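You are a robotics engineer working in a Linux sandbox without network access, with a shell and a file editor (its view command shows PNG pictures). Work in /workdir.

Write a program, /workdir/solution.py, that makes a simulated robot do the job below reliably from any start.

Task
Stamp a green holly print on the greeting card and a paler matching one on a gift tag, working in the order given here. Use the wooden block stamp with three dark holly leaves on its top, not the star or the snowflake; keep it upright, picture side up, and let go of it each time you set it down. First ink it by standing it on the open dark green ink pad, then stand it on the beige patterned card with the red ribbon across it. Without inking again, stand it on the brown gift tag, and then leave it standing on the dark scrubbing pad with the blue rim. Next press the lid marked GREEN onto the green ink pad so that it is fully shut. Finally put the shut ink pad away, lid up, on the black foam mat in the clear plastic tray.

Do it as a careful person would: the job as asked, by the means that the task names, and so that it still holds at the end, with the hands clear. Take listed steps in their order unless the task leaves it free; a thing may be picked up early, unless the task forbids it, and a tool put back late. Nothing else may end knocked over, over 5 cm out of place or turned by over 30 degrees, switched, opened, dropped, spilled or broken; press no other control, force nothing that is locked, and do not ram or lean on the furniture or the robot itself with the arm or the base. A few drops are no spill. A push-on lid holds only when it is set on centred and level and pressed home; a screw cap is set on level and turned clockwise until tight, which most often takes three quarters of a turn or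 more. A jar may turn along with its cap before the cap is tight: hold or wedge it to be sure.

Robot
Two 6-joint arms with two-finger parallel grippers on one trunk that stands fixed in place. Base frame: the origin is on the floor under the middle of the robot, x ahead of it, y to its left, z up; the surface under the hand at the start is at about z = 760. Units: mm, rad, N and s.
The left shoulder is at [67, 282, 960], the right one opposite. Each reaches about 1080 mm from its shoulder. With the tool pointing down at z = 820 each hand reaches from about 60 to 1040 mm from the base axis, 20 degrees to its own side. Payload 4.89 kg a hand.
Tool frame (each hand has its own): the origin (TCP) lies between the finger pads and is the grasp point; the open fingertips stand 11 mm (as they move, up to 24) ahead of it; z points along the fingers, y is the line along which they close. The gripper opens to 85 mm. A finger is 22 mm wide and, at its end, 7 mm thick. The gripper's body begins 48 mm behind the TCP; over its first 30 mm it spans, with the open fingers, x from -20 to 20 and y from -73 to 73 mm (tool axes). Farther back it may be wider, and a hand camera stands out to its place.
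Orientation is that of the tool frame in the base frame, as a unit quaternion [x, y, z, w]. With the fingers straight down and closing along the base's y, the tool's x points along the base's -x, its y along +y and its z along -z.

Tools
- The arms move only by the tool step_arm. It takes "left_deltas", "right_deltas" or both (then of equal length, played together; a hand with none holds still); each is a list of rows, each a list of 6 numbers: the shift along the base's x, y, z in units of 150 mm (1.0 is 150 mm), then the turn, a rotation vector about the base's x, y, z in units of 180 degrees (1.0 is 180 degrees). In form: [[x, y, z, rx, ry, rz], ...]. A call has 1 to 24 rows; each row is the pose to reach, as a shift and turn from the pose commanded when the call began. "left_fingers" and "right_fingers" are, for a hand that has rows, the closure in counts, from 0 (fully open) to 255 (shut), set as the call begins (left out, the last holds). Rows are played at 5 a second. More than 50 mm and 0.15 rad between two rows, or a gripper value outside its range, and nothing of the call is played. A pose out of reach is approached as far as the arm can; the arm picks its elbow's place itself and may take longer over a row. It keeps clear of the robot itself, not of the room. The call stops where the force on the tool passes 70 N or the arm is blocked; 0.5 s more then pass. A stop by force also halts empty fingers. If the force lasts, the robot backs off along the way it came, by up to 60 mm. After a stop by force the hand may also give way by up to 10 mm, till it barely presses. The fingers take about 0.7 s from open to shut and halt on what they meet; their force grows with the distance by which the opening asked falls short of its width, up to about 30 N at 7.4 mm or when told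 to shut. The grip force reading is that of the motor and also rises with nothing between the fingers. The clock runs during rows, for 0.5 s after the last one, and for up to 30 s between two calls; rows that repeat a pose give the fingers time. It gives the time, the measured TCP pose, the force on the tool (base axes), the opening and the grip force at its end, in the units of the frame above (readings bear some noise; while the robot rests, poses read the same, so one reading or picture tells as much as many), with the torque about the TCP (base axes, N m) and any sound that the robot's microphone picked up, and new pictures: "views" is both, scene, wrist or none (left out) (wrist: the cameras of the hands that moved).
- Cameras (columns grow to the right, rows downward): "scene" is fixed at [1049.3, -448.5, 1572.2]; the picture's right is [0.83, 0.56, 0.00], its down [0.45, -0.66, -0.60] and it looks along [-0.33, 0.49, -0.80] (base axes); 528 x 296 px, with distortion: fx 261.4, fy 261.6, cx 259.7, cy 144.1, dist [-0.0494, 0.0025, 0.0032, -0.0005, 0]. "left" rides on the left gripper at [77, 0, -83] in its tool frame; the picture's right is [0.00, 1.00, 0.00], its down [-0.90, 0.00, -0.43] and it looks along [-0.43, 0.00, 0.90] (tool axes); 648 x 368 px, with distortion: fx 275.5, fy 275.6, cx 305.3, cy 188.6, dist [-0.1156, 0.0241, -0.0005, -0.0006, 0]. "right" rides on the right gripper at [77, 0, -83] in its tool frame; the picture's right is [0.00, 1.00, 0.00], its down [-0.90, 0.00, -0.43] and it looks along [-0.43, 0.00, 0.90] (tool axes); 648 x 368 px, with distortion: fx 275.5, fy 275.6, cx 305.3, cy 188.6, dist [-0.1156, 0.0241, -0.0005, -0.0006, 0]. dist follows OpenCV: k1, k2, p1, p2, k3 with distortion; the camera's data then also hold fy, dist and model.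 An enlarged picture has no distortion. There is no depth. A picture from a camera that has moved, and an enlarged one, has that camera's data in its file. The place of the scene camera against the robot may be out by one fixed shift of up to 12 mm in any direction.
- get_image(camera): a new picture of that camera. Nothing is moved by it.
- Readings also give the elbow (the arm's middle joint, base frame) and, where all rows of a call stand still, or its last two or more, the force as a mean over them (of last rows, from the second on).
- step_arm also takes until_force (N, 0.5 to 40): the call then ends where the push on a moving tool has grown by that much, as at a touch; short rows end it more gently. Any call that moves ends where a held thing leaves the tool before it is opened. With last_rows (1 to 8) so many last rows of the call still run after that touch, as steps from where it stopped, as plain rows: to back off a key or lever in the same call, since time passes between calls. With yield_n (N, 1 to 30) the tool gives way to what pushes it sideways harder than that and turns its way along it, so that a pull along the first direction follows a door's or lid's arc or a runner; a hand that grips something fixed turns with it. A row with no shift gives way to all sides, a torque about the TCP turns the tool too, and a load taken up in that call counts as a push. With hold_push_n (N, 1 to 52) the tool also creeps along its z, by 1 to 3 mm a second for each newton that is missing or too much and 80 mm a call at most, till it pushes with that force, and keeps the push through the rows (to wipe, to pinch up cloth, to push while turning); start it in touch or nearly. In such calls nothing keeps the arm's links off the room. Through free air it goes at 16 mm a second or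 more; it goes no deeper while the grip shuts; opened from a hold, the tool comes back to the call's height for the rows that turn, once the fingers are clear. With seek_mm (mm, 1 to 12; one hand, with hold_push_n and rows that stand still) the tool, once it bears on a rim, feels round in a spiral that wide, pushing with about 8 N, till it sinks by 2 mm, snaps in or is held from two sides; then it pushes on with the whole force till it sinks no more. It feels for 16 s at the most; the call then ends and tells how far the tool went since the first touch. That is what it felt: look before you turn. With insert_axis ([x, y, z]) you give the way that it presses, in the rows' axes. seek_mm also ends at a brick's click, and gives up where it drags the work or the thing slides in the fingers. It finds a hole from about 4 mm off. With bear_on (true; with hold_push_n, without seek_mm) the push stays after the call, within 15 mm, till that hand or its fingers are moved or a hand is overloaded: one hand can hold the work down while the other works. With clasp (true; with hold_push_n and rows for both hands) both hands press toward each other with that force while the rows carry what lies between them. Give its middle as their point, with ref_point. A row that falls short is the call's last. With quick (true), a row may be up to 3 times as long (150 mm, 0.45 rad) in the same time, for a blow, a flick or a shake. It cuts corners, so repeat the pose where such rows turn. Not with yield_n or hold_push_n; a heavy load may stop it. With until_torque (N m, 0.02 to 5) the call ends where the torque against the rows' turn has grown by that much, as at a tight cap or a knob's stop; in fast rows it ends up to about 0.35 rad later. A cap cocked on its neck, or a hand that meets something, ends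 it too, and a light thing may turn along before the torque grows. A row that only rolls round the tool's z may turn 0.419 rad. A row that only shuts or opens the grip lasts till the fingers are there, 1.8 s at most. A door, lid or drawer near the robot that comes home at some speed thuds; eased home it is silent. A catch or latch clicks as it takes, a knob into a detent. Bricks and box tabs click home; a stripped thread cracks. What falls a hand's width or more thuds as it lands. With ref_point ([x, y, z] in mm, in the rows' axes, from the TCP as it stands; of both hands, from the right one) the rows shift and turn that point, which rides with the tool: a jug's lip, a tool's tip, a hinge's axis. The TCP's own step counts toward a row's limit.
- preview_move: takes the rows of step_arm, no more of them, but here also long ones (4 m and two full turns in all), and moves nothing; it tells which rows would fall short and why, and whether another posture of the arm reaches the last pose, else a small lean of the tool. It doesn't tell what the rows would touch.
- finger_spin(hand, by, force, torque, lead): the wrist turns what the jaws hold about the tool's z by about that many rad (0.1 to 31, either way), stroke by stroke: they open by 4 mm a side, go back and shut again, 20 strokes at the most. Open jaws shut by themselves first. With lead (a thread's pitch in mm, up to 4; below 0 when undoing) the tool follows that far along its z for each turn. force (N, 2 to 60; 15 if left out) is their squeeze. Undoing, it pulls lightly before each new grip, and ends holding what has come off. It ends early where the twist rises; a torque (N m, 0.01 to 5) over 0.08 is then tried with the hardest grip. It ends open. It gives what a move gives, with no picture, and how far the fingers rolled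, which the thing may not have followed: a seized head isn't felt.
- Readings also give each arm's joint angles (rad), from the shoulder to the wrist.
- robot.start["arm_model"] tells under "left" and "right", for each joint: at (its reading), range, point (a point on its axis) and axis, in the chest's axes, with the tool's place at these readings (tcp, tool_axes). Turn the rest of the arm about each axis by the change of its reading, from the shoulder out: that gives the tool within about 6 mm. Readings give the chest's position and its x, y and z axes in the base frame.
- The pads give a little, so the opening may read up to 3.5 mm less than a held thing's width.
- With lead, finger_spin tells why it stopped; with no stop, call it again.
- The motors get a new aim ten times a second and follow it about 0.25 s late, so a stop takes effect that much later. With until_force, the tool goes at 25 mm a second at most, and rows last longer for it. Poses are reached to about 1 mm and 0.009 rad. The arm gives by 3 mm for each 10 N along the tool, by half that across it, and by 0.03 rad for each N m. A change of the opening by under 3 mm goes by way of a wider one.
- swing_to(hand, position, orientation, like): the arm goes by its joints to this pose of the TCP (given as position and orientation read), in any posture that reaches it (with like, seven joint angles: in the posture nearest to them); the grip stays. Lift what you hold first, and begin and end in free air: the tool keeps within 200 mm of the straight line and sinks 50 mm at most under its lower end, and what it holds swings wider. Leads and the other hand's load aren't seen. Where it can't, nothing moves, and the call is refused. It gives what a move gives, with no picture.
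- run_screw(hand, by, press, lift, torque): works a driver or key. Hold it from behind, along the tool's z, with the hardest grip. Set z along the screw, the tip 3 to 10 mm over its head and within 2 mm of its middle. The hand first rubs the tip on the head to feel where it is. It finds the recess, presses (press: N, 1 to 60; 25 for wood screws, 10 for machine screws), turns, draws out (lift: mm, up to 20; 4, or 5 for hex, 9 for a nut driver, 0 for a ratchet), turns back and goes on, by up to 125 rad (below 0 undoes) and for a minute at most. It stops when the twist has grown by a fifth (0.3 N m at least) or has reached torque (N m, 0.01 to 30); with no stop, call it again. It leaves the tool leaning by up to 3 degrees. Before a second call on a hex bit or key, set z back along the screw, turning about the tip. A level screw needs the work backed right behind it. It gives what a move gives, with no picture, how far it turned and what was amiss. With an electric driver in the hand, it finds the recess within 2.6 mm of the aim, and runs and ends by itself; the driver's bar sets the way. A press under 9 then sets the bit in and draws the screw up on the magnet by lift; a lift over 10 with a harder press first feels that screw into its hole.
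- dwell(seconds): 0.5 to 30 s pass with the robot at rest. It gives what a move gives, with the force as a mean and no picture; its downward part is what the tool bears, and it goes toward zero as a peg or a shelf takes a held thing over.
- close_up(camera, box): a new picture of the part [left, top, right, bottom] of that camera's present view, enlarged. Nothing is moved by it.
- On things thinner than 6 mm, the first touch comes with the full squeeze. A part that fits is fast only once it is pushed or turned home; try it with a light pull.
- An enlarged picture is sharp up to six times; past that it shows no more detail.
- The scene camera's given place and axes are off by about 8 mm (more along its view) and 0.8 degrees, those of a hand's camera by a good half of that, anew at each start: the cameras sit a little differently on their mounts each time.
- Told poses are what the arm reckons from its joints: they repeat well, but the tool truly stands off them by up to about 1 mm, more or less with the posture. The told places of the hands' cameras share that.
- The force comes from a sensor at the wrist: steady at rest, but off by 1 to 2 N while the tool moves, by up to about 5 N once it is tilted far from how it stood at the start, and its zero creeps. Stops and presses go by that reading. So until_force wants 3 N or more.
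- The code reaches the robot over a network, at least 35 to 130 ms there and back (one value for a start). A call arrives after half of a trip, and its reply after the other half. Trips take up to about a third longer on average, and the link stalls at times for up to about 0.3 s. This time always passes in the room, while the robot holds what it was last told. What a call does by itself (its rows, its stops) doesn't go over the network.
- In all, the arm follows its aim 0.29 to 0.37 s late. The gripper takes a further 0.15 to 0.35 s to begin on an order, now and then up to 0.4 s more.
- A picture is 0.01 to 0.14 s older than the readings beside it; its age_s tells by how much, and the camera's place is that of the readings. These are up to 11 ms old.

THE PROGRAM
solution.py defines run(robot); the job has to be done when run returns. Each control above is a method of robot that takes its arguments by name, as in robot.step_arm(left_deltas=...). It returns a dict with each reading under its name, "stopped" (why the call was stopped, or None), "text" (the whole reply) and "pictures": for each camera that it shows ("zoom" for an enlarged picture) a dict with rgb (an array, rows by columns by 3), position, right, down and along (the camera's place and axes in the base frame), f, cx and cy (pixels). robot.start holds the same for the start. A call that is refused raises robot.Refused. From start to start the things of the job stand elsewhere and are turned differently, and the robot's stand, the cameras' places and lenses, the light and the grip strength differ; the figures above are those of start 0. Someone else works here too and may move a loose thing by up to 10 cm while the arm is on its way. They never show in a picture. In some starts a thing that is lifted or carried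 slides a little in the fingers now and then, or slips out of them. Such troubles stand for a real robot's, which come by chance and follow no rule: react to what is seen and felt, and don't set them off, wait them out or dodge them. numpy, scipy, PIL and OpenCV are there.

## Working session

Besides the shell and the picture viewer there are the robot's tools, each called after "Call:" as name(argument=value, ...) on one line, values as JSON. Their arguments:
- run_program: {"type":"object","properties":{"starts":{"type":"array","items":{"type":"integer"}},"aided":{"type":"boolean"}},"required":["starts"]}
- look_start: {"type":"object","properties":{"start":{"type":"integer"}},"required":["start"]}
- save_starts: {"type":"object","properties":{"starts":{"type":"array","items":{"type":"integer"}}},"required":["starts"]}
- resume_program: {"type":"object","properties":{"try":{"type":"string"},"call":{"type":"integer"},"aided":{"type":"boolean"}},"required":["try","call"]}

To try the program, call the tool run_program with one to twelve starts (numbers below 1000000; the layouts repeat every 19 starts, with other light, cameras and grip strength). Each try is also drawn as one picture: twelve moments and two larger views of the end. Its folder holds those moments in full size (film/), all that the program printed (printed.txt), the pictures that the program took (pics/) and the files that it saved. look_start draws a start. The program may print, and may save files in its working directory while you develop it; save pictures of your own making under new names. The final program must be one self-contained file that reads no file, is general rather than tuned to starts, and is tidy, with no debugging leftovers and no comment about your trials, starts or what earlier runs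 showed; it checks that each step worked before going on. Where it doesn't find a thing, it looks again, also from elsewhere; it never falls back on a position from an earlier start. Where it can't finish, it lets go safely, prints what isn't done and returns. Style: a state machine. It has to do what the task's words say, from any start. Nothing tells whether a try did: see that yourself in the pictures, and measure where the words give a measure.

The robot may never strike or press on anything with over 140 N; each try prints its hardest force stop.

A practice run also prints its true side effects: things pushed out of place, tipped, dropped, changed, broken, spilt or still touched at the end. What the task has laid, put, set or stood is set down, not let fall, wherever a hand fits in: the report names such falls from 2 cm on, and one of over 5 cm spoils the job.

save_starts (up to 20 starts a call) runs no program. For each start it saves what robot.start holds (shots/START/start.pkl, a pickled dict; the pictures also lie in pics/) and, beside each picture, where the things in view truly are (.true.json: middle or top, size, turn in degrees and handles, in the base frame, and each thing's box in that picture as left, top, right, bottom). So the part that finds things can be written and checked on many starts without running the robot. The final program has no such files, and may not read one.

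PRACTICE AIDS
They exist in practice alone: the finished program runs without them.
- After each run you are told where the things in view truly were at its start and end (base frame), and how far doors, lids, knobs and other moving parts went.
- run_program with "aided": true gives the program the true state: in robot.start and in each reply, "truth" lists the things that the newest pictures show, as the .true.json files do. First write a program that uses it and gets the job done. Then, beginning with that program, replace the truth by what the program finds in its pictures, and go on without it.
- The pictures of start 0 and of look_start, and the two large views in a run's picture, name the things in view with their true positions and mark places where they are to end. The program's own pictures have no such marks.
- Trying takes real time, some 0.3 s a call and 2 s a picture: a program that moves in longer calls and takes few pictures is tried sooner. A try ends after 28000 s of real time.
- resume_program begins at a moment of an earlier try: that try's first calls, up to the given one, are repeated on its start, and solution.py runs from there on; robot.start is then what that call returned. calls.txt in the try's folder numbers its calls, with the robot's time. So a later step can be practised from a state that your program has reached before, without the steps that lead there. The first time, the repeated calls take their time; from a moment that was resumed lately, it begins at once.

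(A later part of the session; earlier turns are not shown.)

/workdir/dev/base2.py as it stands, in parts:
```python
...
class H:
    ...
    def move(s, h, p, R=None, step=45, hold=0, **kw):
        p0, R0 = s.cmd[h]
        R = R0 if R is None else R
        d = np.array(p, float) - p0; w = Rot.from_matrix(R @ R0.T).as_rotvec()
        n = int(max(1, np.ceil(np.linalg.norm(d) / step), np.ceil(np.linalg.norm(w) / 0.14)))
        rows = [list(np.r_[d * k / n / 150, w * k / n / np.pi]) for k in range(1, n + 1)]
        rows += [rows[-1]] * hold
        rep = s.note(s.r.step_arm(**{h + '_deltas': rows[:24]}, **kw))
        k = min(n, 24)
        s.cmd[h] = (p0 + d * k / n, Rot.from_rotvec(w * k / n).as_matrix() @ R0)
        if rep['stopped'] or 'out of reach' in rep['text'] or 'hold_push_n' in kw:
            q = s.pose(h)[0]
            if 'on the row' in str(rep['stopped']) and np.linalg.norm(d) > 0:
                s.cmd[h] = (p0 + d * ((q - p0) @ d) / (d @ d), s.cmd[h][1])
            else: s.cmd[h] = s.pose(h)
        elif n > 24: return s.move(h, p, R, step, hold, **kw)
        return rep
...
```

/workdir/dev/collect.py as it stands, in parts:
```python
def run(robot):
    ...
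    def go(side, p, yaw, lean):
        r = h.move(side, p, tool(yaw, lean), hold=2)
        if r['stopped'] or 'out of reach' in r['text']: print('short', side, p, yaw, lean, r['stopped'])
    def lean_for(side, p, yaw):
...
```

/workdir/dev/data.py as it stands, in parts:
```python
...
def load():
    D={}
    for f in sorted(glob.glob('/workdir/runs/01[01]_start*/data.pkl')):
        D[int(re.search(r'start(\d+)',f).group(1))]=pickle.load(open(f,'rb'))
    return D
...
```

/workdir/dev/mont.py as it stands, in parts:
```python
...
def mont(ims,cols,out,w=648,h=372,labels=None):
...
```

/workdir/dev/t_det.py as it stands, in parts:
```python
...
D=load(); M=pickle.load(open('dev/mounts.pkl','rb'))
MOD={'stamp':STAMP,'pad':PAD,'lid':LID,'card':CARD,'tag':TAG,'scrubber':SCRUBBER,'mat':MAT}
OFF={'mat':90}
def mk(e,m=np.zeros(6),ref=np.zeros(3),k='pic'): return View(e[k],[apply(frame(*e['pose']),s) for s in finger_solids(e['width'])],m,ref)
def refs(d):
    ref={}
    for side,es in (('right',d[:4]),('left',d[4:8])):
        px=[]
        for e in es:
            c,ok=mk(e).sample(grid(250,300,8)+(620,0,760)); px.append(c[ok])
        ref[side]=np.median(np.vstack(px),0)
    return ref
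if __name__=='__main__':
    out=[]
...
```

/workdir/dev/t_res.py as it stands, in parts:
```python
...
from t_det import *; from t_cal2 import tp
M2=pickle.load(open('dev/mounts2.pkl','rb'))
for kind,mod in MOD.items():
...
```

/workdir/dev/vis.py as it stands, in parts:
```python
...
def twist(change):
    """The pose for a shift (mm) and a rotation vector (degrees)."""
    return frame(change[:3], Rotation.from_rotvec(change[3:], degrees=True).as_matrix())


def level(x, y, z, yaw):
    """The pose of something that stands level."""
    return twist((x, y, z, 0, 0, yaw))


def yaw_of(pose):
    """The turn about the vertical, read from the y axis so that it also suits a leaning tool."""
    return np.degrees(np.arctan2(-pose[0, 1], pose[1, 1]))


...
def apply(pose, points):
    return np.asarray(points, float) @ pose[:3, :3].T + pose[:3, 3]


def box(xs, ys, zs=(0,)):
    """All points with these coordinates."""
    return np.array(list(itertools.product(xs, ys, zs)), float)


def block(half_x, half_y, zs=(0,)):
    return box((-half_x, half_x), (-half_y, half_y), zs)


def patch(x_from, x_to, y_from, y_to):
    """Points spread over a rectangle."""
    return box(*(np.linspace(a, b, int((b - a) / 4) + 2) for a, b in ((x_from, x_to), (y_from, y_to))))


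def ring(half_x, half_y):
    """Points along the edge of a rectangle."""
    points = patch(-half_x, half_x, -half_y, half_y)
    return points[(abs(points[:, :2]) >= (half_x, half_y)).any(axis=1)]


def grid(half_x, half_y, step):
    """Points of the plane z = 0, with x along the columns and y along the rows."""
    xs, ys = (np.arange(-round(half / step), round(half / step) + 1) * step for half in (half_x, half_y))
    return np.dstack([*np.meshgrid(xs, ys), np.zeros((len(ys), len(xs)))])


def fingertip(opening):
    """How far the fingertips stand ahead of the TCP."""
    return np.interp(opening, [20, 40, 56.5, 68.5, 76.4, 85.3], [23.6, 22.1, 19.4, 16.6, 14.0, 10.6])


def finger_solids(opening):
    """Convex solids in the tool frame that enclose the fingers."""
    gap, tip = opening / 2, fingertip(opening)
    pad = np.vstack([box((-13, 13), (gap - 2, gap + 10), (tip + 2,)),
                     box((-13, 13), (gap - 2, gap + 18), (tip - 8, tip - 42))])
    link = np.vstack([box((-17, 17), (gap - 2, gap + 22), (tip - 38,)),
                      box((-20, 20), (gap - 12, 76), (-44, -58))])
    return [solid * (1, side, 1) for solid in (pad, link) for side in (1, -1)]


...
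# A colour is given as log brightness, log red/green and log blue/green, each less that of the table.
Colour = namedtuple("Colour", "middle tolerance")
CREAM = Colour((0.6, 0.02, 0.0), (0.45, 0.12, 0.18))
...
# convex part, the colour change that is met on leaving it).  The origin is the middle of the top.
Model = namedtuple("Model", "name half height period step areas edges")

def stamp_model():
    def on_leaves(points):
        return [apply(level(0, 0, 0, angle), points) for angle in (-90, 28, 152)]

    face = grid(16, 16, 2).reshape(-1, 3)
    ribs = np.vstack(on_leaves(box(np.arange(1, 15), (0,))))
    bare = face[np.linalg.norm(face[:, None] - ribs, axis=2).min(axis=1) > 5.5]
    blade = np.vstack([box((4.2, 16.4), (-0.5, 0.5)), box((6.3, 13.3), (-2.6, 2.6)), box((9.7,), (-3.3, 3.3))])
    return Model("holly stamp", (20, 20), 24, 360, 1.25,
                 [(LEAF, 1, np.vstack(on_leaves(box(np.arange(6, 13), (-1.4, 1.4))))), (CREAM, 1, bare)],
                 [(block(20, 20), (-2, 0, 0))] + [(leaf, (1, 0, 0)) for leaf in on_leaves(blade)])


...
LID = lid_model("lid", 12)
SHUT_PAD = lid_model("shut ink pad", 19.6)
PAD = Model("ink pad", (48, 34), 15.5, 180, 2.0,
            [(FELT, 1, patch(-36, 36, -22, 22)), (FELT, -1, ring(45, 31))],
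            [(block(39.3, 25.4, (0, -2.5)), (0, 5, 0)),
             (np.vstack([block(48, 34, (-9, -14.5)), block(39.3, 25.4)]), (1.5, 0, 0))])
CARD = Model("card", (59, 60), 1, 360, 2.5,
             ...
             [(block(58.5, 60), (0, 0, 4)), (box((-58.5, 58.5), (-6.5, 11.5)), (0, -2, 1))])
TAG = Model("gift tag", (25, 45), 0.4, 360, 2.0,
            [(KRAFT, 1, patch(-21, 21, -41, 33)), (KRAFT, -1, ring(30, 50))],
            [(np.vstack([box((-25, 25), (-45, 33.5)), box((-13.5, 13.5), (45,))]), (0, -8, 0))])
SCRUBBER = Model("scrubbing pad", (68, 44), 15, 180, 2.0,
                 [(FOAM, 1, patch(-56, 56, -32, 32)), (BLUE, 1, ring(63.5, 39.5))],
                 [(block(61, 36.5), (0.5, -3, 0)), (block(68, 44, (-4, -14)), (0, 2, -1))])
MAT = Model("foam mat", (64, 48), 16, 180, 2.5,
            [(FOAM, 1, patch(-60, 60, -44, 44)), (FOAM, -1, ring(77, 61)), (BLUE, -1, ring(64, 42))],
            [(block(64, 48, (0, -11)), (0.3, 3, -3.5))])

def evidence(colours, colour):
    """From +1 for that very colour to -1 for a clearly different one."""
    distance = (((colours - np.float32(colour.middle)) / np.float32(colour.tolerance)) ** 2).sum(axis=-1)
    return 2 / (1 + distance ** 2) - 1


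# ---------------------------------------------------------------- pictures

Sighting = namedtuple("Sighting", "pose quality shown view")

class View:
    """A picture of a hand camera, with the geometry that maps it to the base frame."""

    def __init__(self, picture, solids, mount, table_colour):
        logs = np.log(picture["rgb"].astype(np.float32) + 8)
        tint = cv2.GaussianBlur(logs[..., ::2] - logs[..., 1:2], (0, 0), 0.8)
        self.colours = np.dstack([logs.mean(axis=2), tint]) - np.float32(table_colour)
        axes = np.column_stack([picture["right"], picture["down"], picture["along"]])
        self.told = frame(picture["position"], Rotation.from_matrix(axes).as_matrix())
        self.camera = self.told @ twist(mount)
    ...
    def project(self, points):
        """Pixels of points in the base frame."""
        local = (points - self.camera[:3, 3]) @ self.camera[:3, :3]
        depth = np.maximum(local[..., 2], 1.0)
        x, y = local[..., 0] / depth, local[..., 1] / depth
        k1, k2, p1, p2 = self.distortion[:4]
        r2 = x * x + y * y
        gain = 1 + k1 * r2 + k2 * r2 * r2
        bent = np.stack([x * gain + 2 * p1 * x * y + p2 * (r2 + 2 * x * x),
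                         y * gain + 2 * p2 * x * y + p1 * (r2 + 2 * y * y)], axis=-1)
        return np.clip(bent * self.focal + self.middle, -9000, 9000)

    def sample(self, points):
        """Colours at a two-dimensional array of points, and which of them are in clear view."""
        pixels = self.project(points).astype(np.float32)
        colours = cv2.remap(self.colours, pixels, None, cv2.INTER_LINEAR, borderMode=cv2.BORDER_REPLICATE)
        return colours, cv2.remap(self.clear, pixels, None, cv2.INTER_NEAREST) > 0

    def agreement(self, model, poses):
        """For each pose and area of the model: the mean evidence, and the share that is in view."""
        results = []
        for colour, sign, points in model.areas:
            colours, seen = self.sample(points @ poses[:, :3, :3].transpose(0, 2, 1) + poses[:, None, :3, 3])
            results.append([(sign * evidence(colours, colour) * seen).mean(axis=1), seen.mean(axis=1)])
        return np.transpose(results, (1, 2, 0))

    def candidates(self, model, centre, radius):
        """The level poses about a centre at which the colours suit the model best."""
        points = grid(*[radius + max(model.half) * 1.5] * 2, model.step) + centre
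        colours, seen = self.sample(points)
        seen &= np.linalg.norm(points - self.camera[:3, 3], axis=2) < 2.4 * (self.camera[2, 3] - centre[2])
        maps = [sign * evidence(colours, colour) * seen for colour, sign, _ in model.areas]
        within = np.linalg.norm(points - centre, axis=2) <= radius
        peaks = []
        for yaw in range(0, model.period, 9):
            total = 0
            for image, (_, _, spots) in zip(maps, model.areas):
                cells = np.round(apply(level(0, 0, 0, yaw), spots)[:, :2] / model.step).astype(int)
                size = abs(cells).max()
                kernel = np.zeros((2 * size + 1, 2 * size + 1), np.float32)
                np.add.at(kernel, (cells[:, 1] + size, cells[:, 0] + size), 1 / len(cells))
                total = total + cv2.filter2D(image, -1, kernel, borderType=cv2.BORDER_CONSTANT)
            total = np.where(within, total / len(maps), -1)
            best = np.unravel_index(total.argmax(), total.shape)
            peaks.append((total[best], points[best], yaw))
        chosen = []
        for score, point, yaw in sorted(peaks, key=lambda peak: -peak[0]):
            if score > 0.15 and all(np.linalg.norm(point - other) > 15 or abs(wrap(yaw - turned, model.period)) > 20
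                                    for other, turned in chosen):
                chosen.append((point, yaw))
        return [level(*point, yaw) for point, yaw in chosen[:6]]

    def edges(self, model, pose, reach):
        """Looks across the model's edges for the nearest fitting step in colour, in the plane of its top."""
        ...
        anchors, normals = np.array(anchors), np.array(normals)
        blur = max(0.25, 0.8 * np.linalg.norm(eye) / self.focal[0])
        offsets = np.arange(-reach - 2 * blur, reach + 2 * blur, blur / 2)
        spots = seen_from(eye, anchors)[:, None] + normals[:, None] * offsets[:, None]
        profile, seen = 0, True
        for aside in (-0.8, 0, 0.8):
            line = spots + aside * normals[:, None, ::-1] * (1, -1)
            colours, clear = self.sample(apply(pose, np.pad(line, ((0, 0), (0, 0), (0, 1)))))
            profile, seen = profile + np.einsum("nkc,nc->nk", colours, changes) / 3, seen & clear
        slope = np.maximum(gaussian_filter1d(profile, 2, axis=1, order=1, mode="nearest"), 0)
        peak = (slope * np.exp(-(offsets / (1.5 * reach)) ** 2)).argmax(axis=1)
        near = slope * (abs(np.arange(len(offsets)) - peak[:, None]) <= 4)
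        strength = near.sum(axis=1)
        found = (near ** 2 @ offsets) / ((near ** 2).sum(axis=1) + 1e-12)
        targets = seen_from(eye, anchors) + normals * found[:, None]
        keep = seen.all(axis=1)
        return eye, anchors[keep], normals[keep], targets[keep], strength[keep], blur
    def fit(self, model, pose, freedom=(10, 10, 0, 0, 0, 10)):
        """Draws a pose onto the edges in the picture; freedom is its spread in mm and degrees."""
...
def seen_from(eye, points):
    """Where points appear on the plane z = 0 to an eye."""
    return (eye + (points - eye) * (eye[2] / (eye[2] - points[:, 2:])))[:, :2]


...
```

View /workdir/view/m.png

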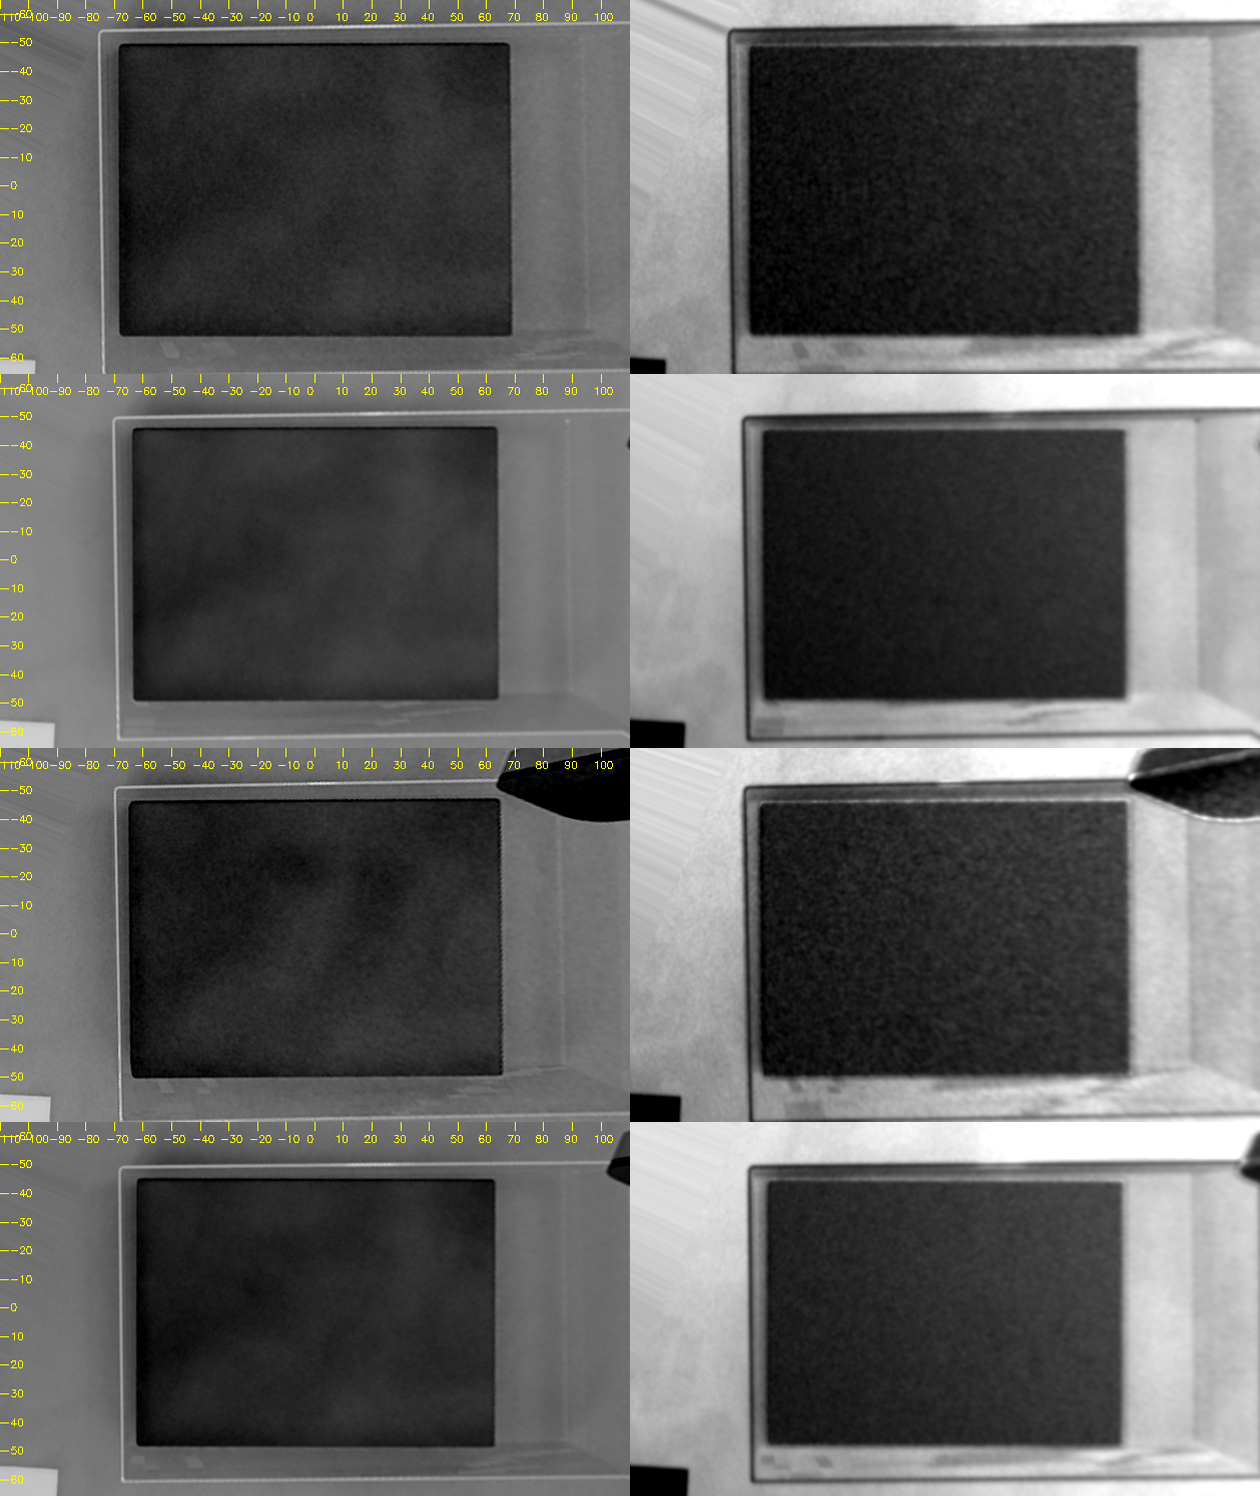

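```bash
cd /workdir; sed -i 's/(0.3, 3, -3.5))\]/(1.5, 1, -1))]/' dev/vis.py
python3 - <<'E'
import re
p='/workdir/dev/vis.py'; s=open(p).read()
s=s.replace("[(block(39.3, 25.4, (0, -2.5)), (0, 5, 0)),","[(block(39.7, 25.7, (0, -2.5)), (0, 5, 0)),")
s=s.replace("(np.vstack([block(48, 34, (-9, -14.5)), block(39.3, 25.4)]), (1.5, 0, 0))","(np.vstack([block(47.5, 33.4, (-9, -14.5)), block(39.0, 25.0)]), (1.5, 0, 0))")
s=s.replace("(block(68, 44, (-4, -14)), (0, 2, -1))","(block(67.3, 43.3, (-4, -14)), (0, 2, -1))").replace("block(61, 36.5)","block(60.8, 36.8)")
open(p,'w').write(s)
E
cat > dev/t_f.py <<'E'
import sys; sys.path.insert(0,'dev')
from t_det import *; from t_cal2 import tp
M2=pickle.load(open('dev/mounts2.pkl','rb'))
def edge_cal(views,d,kinds,m0,usef):
    obs=[]
    for v in views:
        for ki,kind in enumerate(kinds):
            mod=MOD[kind]; P=tp(d,kind)
            if v.agreement(mod,P[None])[1,0].min()<0.9 or np.linalg.norm(P[:3,3]-v.camera[:3,3])>1.6*(v.camera[2,3]-760): continue
            g=v.fit(mod,P,(10,10,5,0,0,10))
            if g.quality<0.55: continue
            eye,an,no,ta,st,bl=v.edges(mod,g.pose,mod.step*0.7); k=st>0.25
            rays=apply(np.linalg.inv(v.camera)@g.pose,np.pad(ta[k],((0,0),(0,1))))
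            obs.append((ki,v.told,an[k],no[k],rays,P))
    def res(x):
        out=[x[:6]/(3.5,3.5,6,.35,.35,.35)*5,[x[6]/(3 if usef else 0.001)*5],x[7:]*0.3]
        for ki,told,an,no,rays,P in obs:
            a=x[7+3*ki:10+3*ki]; cam=np.linalg.inv(P@level(a[0],a[1],0,a[2]))@told@twist(x[:6]); eye=cam[:3,3]
            out.append(((seen_from(eye,apply(cam,rays*(1,1,1+x[6]/100)))-seen_from(eye,an))*no).sum(1))
        return np.concatenate(out)
    r=least_squares(res,np.r_[m0,0,np.zeros(3*len(kinds))],loss='soft_l1',f_scale=0.5)
    return r.x,np.sqrt(np.mean(r.fun[20:]**2)),len(obs)
if __name__=='__main__':
  MT={}
  for s,d in D.items():
    ref=refs(d)
    for side in ('left','right'):
      es=[e for e in d if e['side']==side]; kinds=['stamp','lid','card','tag','scrubber']+(['mat'] if side=='right' else [])
      m=M2[s,side]
      for it in range(2):
        vs=[mk(e,m,ref[side]) for e in es]; x,rms,n=edge_cal(vs,d,kinds,m,False); m=x[:6]
      x2,rms2,n=edge_cal(vs,d,kinds,m,True); MT[s,side]=m
      print(s,side,n,m,'%.2f'%rms,'| f',x2[[2,6]],'%.2f'%rms2,'| diff',(M2[s,side]-m)[:3])
  pickle.dump(MT,open('dev/mounts3.pkl','wb'))
E
python3 dev/t_f.py
```

```text
19 left 22 [ -3.14  -2.29 -10.49   0.02   0.18   0.57] 0.41 | f [-10.34  -0.06] 0.41 | diff [ 1.34  0.44 -0.26]
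19 right 2 [ 0.05  0.04 25.28  1.08  0.61  0.03] 0.69 | f [-0.01  8.51] 0.53 | diff [ -0.05  -0.04 -25.28]
5 left 25 [-5.   -0.44 -0.87  0.44  0.01  0.47] 0.34 | f [-0.51 -0.15] 0.34 | diff [ 0.44 -0.51  0.15]
5 right 6 [-4.49 -2.44 -3.73  0.3  -0.23 -0.12] 0.40 | f [-3.48 -0.1 ] 0.40 | diff [-0.7  -0.61  1.64]
20 left 29 [ -3.27  -2.67 -12.19  -0.36   0.02  -0.52] 0.60 | f [-11.52  -0.29] 0.60 | diff [-0.01  0.72  1.49]
20 right 9 [ 0.35  2.89 -7.82 -0.17  0.03 -0.43] 0.43 | f [-8.47  0.24] 0.43 | diff [-0.03 -0.67  1.74]
21 left 24 [-1.03 -3.44  7.44 -0.67  0.01 -0.39] 0.44 | f [ 7.74 -0.13] 0.44 | diff [ 0.37  0.36 -0.4 ]
21 right 7 [-2.19  0.11 -3.56 -0.41 -0.03  0.14] 0.71 | f [-3.08 -0.2 ] 0.71 | diff [-0.49 -0.32  1.74]
22 left 33 [-0.17 -4.82 -9.32 -0.14  0.21 -0.11] 0.47 | f [-8.27 -0.47] 0.45 | diff [ 0.5   0.58 -1.01]
22 right 8 [-1.75  2.15 -1.47  0.18  0.33 -0.03] 0.46 | f [-1.5   0.01] 0.46 | diff [ 1.6  -2.07  1.08]
23 left 26 [ 3.64  7.32 -0.45  0.64  0.08  0.07] 0.50 | f [-0.58  0.06] 0.50 | diff [-0.09 -0.63  0.57]
23 right 7 [-5.68 -1.8   3.02  0.39 -0.15  0.05] 0.37 | f [ 4.09 -0.47] 0.36 | diff [-1.   -0.17  1.  ]
25 left 30 [-0.51 -0.61  2.45  0.2   0.18  0.12] 0.51 | f [2.31 0.06] 0.51 | diff [ 0.33 -1.64  1.81]
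25 right 8 [-0.41  1.27 -4.81 -0.17  0.21 -0.15] 0.44 | f [-3.87 -0.38] 0.43 | diff [ 0.73  0.09 -0.07]
26 left 26 [-2.94 -6.42 -7.79  0.45 -0.14  0.03] 0.48 | f [-7.19 -0.25] 0.47 | diff [ 1.5  -0.42  0.16]
26 right 11 [ 2.31  1.97  0.09 -0.45 -0.15 -0.76] 0.98 | f [ 1.23 -0.45] 0.97 | diff [-1.12 -0.18  1.24]
27 left 26 [ 1.62 -1.17  8.29 -0.19 -0.13  0.09] 0.54 | f [8.09 0.09] 0.54 | diff [-1.19 -0.1   0.71]
27 right 13 [ 3.82 -3.89 -1.87  0.5  -0.31 -0.66] 0.89 | f [-0.62 -0.48] 0.88 | diff [-1.14  0.16  0.62]
28 left 29 [-2.57 -2.89  3.31  0.58  0.17 -0.15] 0.35 | f [ 3.86 -0.26] 0.35 | diff [ 0.48 -0.31 -0.02]
28 right 12 [-2.25 -1.    3.93  0.23 -0.04 -0.75] 0.46 | f [3.86 0.03] 0.46 | diff [ 2.67 -1.48 -6.63]
29 left 23 [ 0.75  3.76  4.04 -0.58 -0.43 -0.18] 0.43 | f [ 4.53 -0.21] 0.43 | diff [ 0.65 -0.01 -0.37]
29 right 8 [ 0.92 -3.21  4.3   0.26 -0.41 -0.65] 0.29 | f [ 4.6  -0.13] 0.29 | diff [ 2.93 -4.24 -0.08]
30 left 25 [-0.68 -0.43  1.59 -0.08 -0.02 -0.26] 0.41 | f [ 1.91 -0.14] 0.41 | diff [ 0.64  0.41 -0.3 ]
30 right 9 [-3.2   2.58 -5.36  0.43  0.21 -0.48] 1.01 | f [-5.57  0.08] 1.01 | diff [-0.16 -0.1   1.7 ]
31 left 35 [-2.88  2.64 -6.04  0.18  0.13 -0.33] 0.45 | f [-5.65 -0.17] 0.44 | diff [ 0.38 -0.91  0.35]
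31 right 11 [-1.26  1.21 -5.36  0.11 -0.07  0.25] 0.89 | f [-4.78 -0.22] 0.88 | diff [ 0.02 -0.21  0.79]
32 left 22 [ 5.33  6.4   5.53  0.01 -0.13  0.12] 0.49 | f [5.49 0.02] 0.49 | diff [-0.04  0.2   0.06]
32 right 12 [ 3.51  1.08  2.59 -0.11 -0.21 -0.27] 0.59 | f [ 3.99 -0.54] 0.56 | diff [-0.73  0.1  -0.07]
```

```bash
cd /workdir; cat > dev/t_h.py <<'E'
import sys,time; sys.path.insert(0,'dev')
from t_det import *; from t_cal2 import tp; from mont import mont
MT=pickle.load(open('dev/mounts3.pkl','rb'))
def relief(views, points):
    heights=np.arange(0,81,4.0); costs=[]; texture=[]
    for h in heights:
        samples=[]; masks=[]
        for v in views:
            P=points+(0,0,h)
            c,seen=v.sample(P)
            seen&=np.linalg.norm(P[...,:2]-v.camera[:2,3],axis=2)<1.5*(v.camera[2,3]-P[...,2])
            c=c*np.float32((1,2.5,2.5)); c=c-cv2.blur(c,(9,9))
            samples.append(c); masks.append(cv2.erode(seen.astype(np.float32),np.ones((7,7))))
        samples=np.array(samples); masks=np.array(masks)
        e=np.array([np.sqrt(cv2.blur((c*c).sum(2),(7,7))+0.03**2) for c in samples])
        u=samples*(masks/e)[...,None]
        n=masks.sum(0)
        pair=cv2.blur((u.sum(0)**2).sum(2)-(u*u).sum((0,3)),(7,7))
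        costs.append(pair/np.maximum(n*(n-1),4))
    costs=np.array(costs)
    best=(costs-heights[:,None,None]*0.002).argmax(0); sc=costs.max(0)
    return np.where(sc>0.5,heights[best],0),sc
if __name__=='__main__':
  ims=[]
  for s in (19,22,26,28,31,32):
    d=D[s]; ref=refs(d); t=time.time()
    vs=[mk(e,MT[s,'left'],ref['left']) for e in d[4:9]+[d[12]]]
    P=grid(330,380,2)+(680,130,760)
    h,sc=relief(vs,P); print(time.time()-t)
    ims.append(cv2.applyColorMap((h*3).astype(np.uint8),cv2.COLORMAP_TURBO))
    cs=[v.sample(P+(0,0,8)) for v in vs]; c=np.nanmedian([np.where(m[...,None],c,np.nan) for c,m in cs],0)
    ims.append(np.nan_to_num(np.clip(128+c[...,0]*110,0,255)).astype(np.uint8))
  mont(ims,4,'view/m.png',w=480,h=552)
E
python3 dev/t_h.py 2>/dev/null
```

```text
1.60721755027771
1.584092140197754
1.6227834224700928
1.6143765449523926
1.5644073486328125
1.6116225719451904
```

View /workdir/view/m.png

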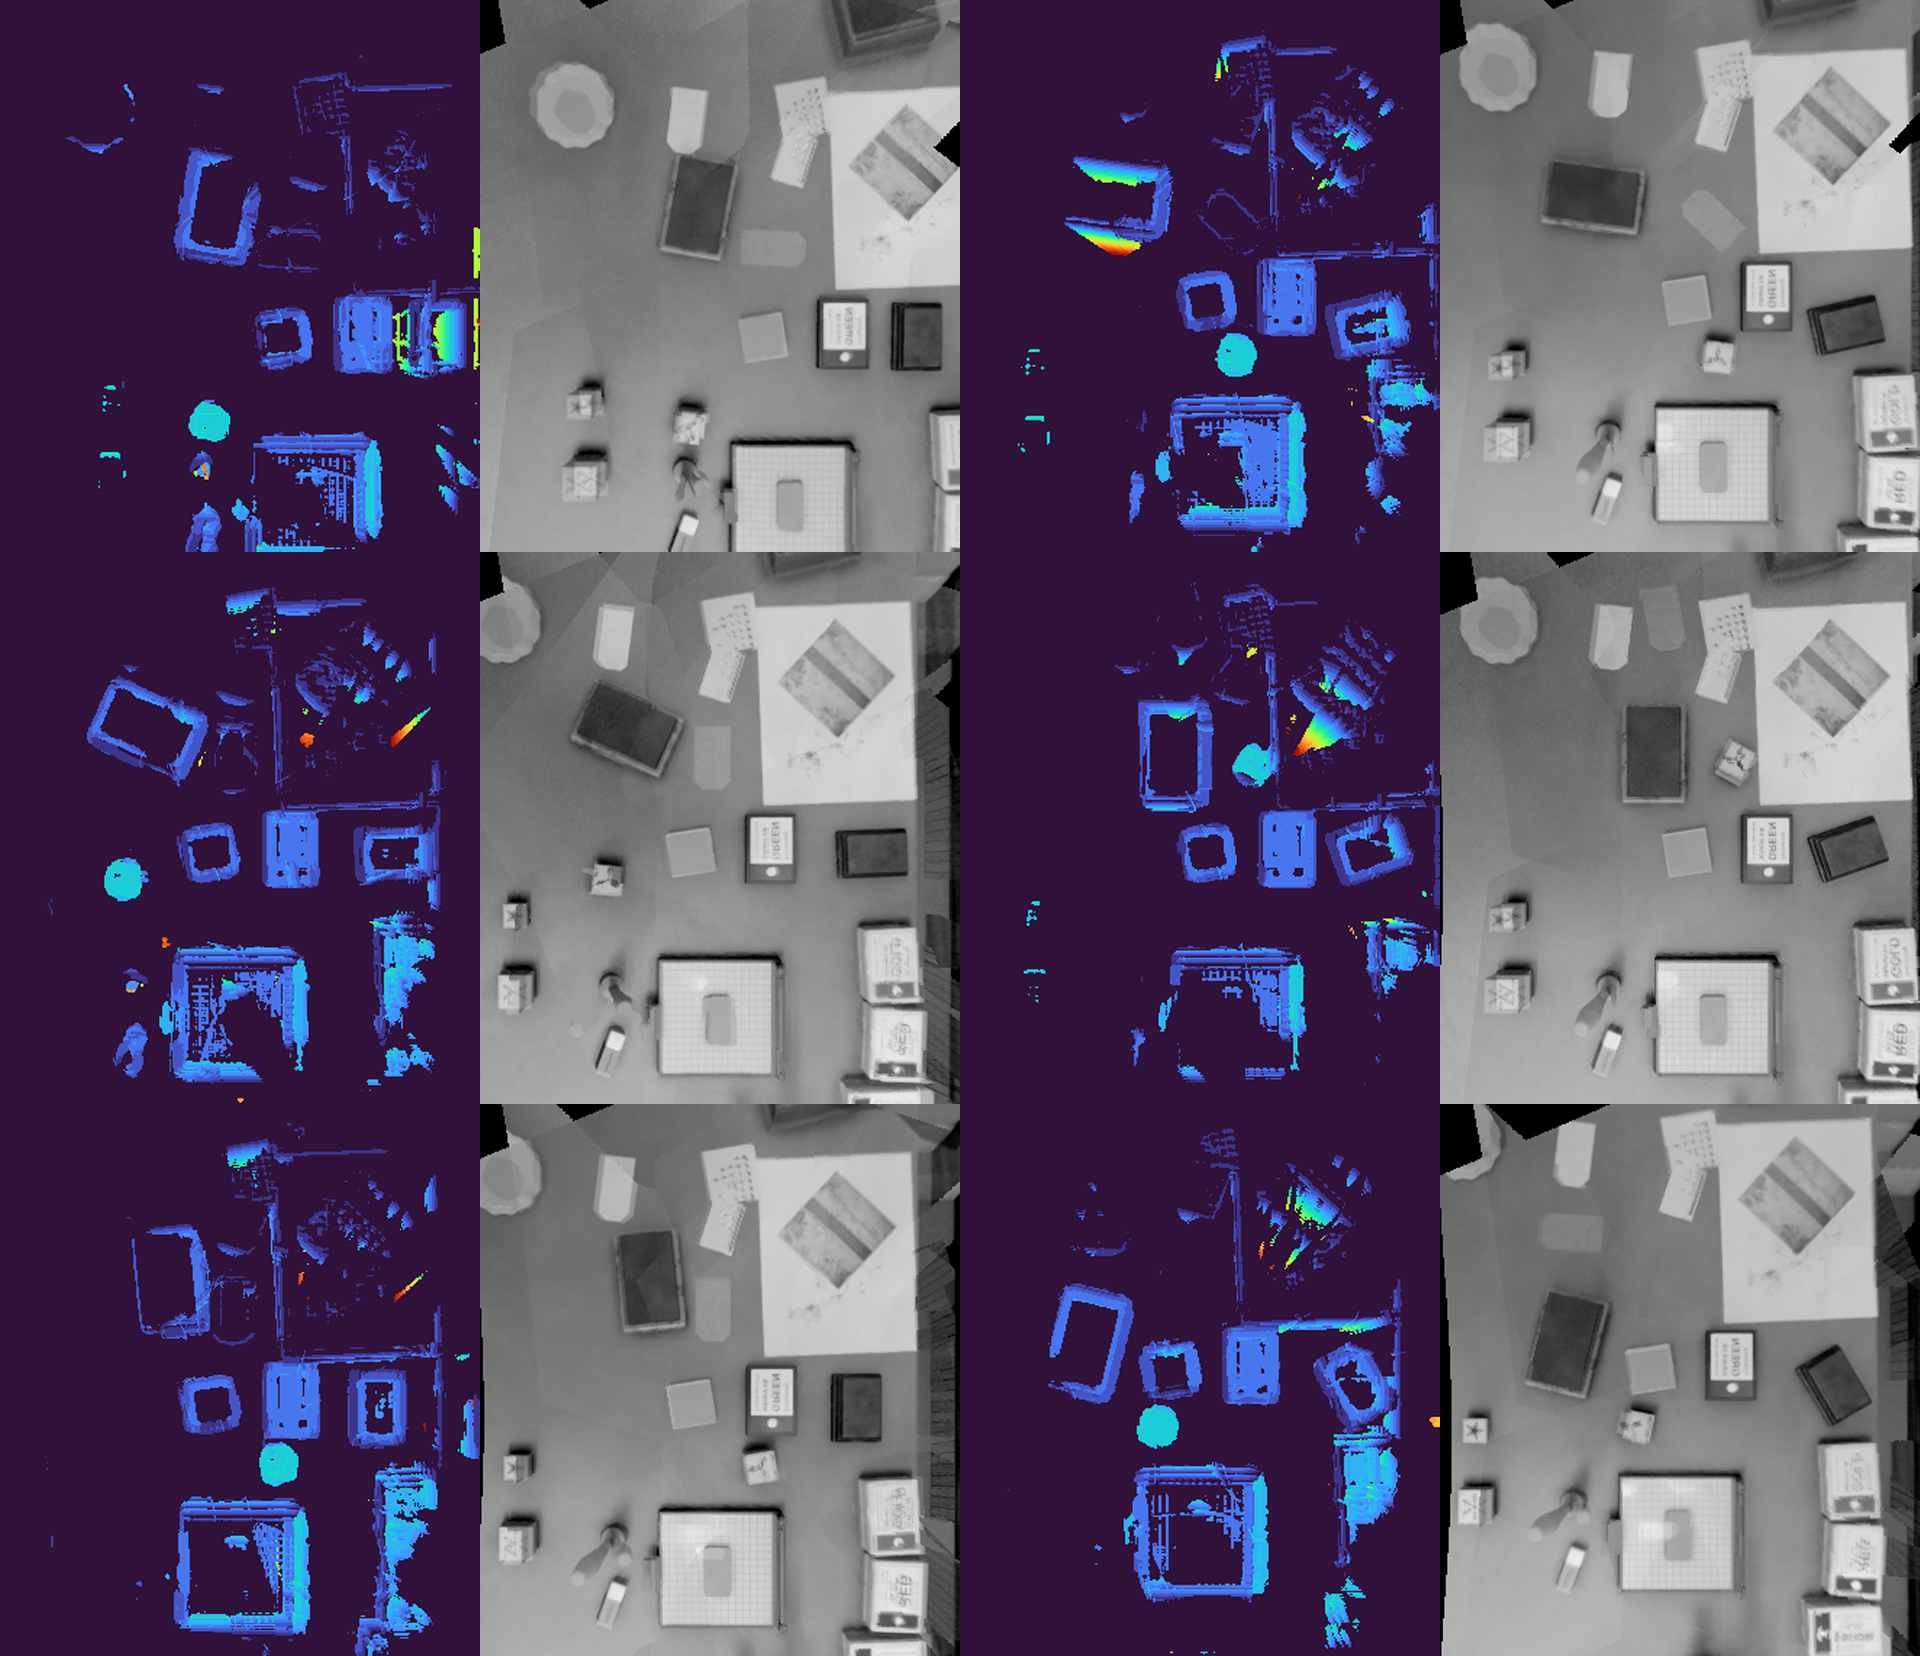

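```bash
cd /workdir; cat > dev/main.py <<'E'
"""Stamps a holly print on a card and a gift tag, then shuts the ink pad and puts it away.

The job is a list of chores, each of which takes one thing to one place.  A state machine runs
every chore through pick, carry, set down and check, and recovers when one of these fails.
Things are found with the hand cameras, by their colours first and then by their edges.
Lengths are in mm, angles in degrees and poses are 4 x 4 matrices in the base frame.
"""
import itertools
from collections import namedtuple

import cv2
import numpy as np
from scipy.ndimage import gaussian_filter1d
from scipy.optimize import least_squares
from scipy.spatial.transform import Rotation

TABLE = 760.0
CARRY_FOOT = TABLE + 38      # a carried thing's underside passes just over the things on the table
TRAVEL_Z = TABLE + 115       # an empty hand's TCP passes over everything in the working area
SHOULDERS = {"left": np.array([67.0, 400.0]), "right": np.array([67.0, -400.0])}
TRIES_PER_CHORE = 6


# ---------------------------------------------------------------- geometry

def frame(position, rotation):
    pose = np.eye(4)
    pose[:3, :3], pose[:3, 3] = rotation, position
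    return pose


def twist(change):
    """The pose for a shift and a rotation vector."""
    return frame(change[:3], Rotation.from_rotvec(change[3:], degrees=True).as_matrix())


def difference(start, goal):
    """The shift and the rotation vector, in base axes, that lead from one pose to another."""
    turn = Rotation.from_matrix(goal[:3, :3] @ start[:3, :3].T).as_rotvec(degrees=True)
    return np.r_[goal[:3, 3] - start[:3, 3], turn]


def changed(pose, change):
    """A pose after a shift and a turn about its own origin, both in base axes."""
    return frame(pose[:3, 3] + change[:3], twist(change)[:3, :3] @ pose[:3, :3])


def raised(pose, by):
    return level(0, 0, by, 0) @ pose


def level(x, y, z, yaw):
    """The pose of something that stands level."""
    return twist((x, y, z, 0, 0, yaw))


def tool_pose(x, y, z, yaw, lean=0):
    """Fingers down and the camera behind them; a lean points the fingers ahead."""
    return level(x, y, z, yaw) @ twist((0, 0, 0, 0, 180 - lean, 0))


def yaw_of(pose):
    """The turn about the vertical, read from the y axis so that it also suits a leaning tool."""
    return np.degrees(np.arctan2(-pose[0, 1], pose[1, 1]))


def tilt_of(pose):
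    return np.degrees(np.arccos(min(abs(pose[2, 2]), 1)))


def wrap(degrees, period=360):
    return (degrees + period / 2) % period - period / 2


def apply(pose, points):
    return np.asarray(points, float) @ pose[:3, :3].T + pose[:3, 3]


def inverse(pose):
    return np.linalg.inv(pose)


def box(xs, ys, zs=(0,)):
    """All points with these coordinates."""
    return np.array(list(itertools.product(xs, ys, zs)), float)


def block(half_x, half_y, zs=(0,)):
    return box((-half_x, half_x), (-half_y, half_y), zs)


def patch(x_from, x_to, y_from, y_to):
    """Points spread over a rectangle."""
    return box(*(np.linspace(a, b, int((b - a) / 4) + 2) for a, b in ((x_from, x_to), (y_from, y_to))))


def ring(half_x, half_y):
    """Points along the edge of a rectangle."""
    points = patch(-half_x, half_x, -half_y, half_y)
    return points[(abs(points[:, :2]) >= (half_x, half_y)).any(axis=1)]


def grid(half_x, half_y, step):
    """Points of the plane z = 0, with x along the columns and y along the rows."""
    xs, ys = (np.arange(-round(half / step), round(half / step) + 1) * step for half in (half_x, half_y))
    return np.dstack([*np.meshgrid(xs, ys), np.zeros((len(ys), len(xs)))])


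def seen_from(eye, points):
    """Where points appear on the plane z = 0 to an eye."""
    return (eye + (points - eye) * (eye[2] / (eye[2] - points[:, 2:])))[:, :2]


def within(pose, half, points):
    """Whether points lie over the rectangle of this half size about a level pose."""
    return (abs(apply(inverse(pose), points)[..., :2]) <= half).all(axis=-1)


def fingertip(opening):
    """How far the fingertips stand ahead of the TCP."""
    return np.interp(opening, [20, 40, 56.5, 68.5, 76.4, 85.3], [23.6, 22.1, 19.4, 16.6, 14.0, 10.6])


def finger_solids(opening):
    """Convex solids in the tool frame that enclose the fingers."""
    gap, tip = opening / 2, fingertip(opening)
    pad = np.vstack([box((-13, 13), (gap - 1, gap + 10), (tip + 2,)),
                     box((-13, 13), (gap - 1, gap + 18), (tip - 8, tip - 42))])
    link = np.vstack([box((-17, 17), (gap - 1, gap + 22), (tip - 38,)),
                      box((-20, 20), (gap - 12, 76), (-44, -58))])
    return [solid * (1, side, 1) for solid in (pad, link) for side in (1, -1)]


# ---------------------------------------------------------------- what the things look like

# Colours are log brightness, log red/green and log blue/green, each less that of the table.
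Colour = namedtuple("Colour", "middle tolerance")
TABLETOP = Colour((-0.05, 0.0, 0.0), (0.6, 0.075, 0.16))
CREAM = Colour((0.5, 0.02, 0.0), (0.48, 0.12, 0.18))
LEAF = Colour((-0.7, 0.02, 0.12), (0.9, 0.2, 0.35))
FELT = Colour((-0.55, -0.26, 0.07), (0.65, 0.11, 0.2))
BAND = Colour((-0.2, -0.29, 0.1), (0.9, 0.15, 0.3))
WHITE = Colour((0.65, -0.1, 0.26), (0.6, 0.12, 0.16))
BLACK = Colour((-0.55, -0.12, 0.26), (0.85, 0.2, 0.35))
RIBBON = Colour((0.03, 0.53, 0.03), (0.7, 0.3, 0.25))
BEIGE = Colour((0.4, -0.06, -0.03), (0.6, 0.11, 0.2))
KRAFT = Colour((0.17, 0.15, -0.1), (0.55, 0.08, 0.16))
FOAM = Colour((-0.6, -0.07, 0.25), (0.55, 0.15, 0.25))
BLUE = Colour((-0.1, -0.35, 0.42), (0.8, 0.22, 0.25))

# A model's origin is the middle of the thing's top.  An area is a colour, +1 where it must show or
# -1 where it must not, and points.  An edge is a convex part and the colour step met on leaving it.
Model = namedtuple("Model", "name half height period step areas edges")


def stamp_model():
    def on_leaves(points):
        return [apply(level(0, 0, 0, angle), points) for angle in (-90, 27.5, 152)]

    face = grid(16, 16, 2).reshape(-1, 3)
    ribs = np.vstack(on_leaves(box(np.arange(1, 15), (0,))))
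    bare = face[np.linalg.norm(face[:, None] - ribs, axis=2).min(axis=1) > 5.5]
    blade = np.vstack([box((4.2, 16.4), (-0.5, 0.5)), box((6.3, 13.3), (-2.5, 2.5)), box((9.7,), (-3.2, 3.2))])
    return Model("holly stamp", (20, 20), 24, 360, 1.25,
                 [(LEAF, 1, np.vstack(on_leaves(box(np.arange(6, 13), (-1.4, 1.4))))), (CREAM, 1, bare)],
                 [(block(20, 20), (-2, 0, 0))] + [(leaf, (1, 0, 0)) for leaf in on_leaves(blade)])


def lid_model(name, height):
    dot = np.array([(6.2 * np.cos(a) - 31.3, 6.2 * np.sin(a), 0) for a in np.radians(np.arange(0, 360, 30))])
    white = np.vstack([patch(-17, 39, -25, -3), patch(-17, 39, 14, 25)])
    band = np.vstack([patch(-39, -24, 10, 25), patch(-39, -24, -25, -10)])
    return Model(name, (48, 34), height, 360, 2.0,
                 [(WHITE, 1, white), (BAND, 1, band), (BLACK, 1, ring(45.3, 31.2))],
                 [(box((-20.4, 42.2), (-28.2, 28.2)), (-1, 0, 0)), (dot, (-1, 0, 0)),
                  (block(47.8, 33.8, (0, 1 - height)), (1.5, 0, 0))])


STAMP = stamp_model()
LID = lid_model("green lid", 12)
SHUT_PAD = lid_model("shut ink pad", 19.3)
PAD = Model("ink pad", (48, 34), 15.5, 180, 2.0,
            [(FELT, 1, patch(-36, 36, -22, 22)), (FELT, -1, ring(45, 31))],
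            [(block(39.7, 25.7, (0, -2.5)), (0, 5, 0)),
             (np.vstack([block(47.5, 33.4, (-9, -14.5)), block(39, 25)]), (1.5, 0, 0))])
CARD = Model("card", (59, 60), 1, 360, 2.5,
             [(RIBBON, 1, patch(-55, 55, -3, 8)),
              (BEIGE, 1, np.vstack([patch(-54, 54, -55, -11), patch(-54, 54, 16, 55)]))],
             [(block(58.4, 60), (0, 0, 4)), (box((-58.4, 58.4), (-6.5, 11.5)), (0, -2, 1))])
TAG = Model("gift tag", (25, 45), 0.4, 360, 2.0,
            [(KRAFT, 1, patch(-21, 21, -41, 33)), (KRAFT, -1, ring(30, 50))],
            [(np.vstack([box((-25.1, 25.1), (-45.1, 33.5)), box((-13.5, 13.5), (45.1,))]), (0, -8, 0))])
SCRUBBER = Model("scrubbing pad", (68, 44), 15, 180, 2.0,
                 [(FOAM, 1, patch(-56, 56, -32, 32)), (BLUE, 1, ring(63.5, 39.5))],
                 [(block(60.8, 36.8), (0.5, -3, 0)), (block(67.3, 43.3, (-4, -14)), (0, 2, -1))])
MAT = Model("foam mat", (64, 48), 16, 180, 2.5,
            [(FOAM, 1, patch(-60, 60, -44, 44)), (FOAM, -1, ring(77, 61)), (BLUE, -1, ring(64, 42))],
            [(block(64, 48, (0, -11)), (1.5, 1, -1))])


def evidence(colours, colour):
    """From +1 for that very colour to -1 for a clearly different one."""
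    distance = (((colours - np.float32(colour.middle)) / np.float32(colour.tolerance)) ** 2).sum(axis=-1)
    return 2 / (1 + distance ** 2) - 1


def solid(model, pose, margin=0):
    return apply(pose, block(*np.add(model.half, margin), (margin, -model.height - margin)))


# ---------------------------------------------------------------- pictures

Sighting = namedtuple("Sighting", "pose quality shown view")
LEVEL_MOTIONS = np.diag([10, 10, 3, 0, 0, 10])[[0, 1, 2, 5]]


class View:
    """A picture of a hand camera, with the geometry that maps it to the base frame."""

    def __init__(self, picture, mount, table_colour):
        logs = np.log(picture["rgb"].astype(np.float32) + 8)
        tint = cv2.GaussianBlur(logs[..., ::2] - logs[..., 1:2], (0, 0), 0.8)
        self.colours = np.dstack([logs.mean(axis=2), tint]) - np.float32(table_colour)
        axes = np.column_stack([picture["right"], picture["down"], picture["along"]])
        self.told = frame(picture["position"], Rotation.from_matrix(axes).as_matrix())
        self.camera = self.told @ twist(mount)
        self.focal = np.array([picture["f"], picture.get("fy", picture["f"])])
        self.middle = np.array([picture["cx"], picture["cy"]]) - 0.5
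        self.distortion = picture.get("dist", np.zeros(5))
        self.clear = np.ones(logs.shape[:2], np.uint8)

    def hide(self, solids):
        """Marks what lies behind these convex solids as not in view."""
        for corners in solids:
            cv2.fillConvexPoly(self.clear, cv2.convexHull(self.project(corners).astype(np.int32)), 0)
        return self

    def project(self, points):
        """Pixels of points in the base frame."""
        local = (points - self.camera[:3, 3]) @ self.camera[:3, :3]
        depth = np.maximum(local[..., 2], 1.0)
        x, y = local[..., 0] / depth, local[..., 1] / depth
        k1, k2, p1, p2 = self.distortion[:4]
        r2 = x * x + y * y
        gain = 1 + k1 * r2 + k2 * r2 * r2
        bent = np.stack([x * gain + 2 * p1 * x * y + p2 * (r2 + 2 * x * x),
                         y * gain + 2 * p2 * x * y + p1 * (r2 + 2 * y * y)], axis=-1)
        return np.clip(bent * self.focal + self.middle, -9000, 9000)

    def sample(self, points):
        """Colours at a two-dimensional array of points, and which of them are in clear view."""
        pixels = self.project(points).astype(np.float32)
        colours = cv2.remap(self.colours, pixels, None, cv2.INTER_LINEAR, borderMode=cv2.BORDER_REPLICATE)
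        return colours, cv2.remap(self.clear, pixels, None, cv2.INTER_NEAREST) > 0

    def at_height(self, pose, height):
        """A pose slid along the line of sight to this height."""
        eye = self.camera[:3, 3]
        return frame(eye + (pose[:3, 3] - eye) * (eye[2] - height) / (eye[2] - pose[2, 3]), pose[:3, :3])

    def agreement(self, model, poses):
        """For each pose and each area of the model: the mean evidence, and the share in view."""
        results = []
        for colour, sign, points in model.areas:
            colours, seen = self.sample(points @ poses[:, :3, :3].transpose(0, 2, 1) + poses[:, None, :3, 3])
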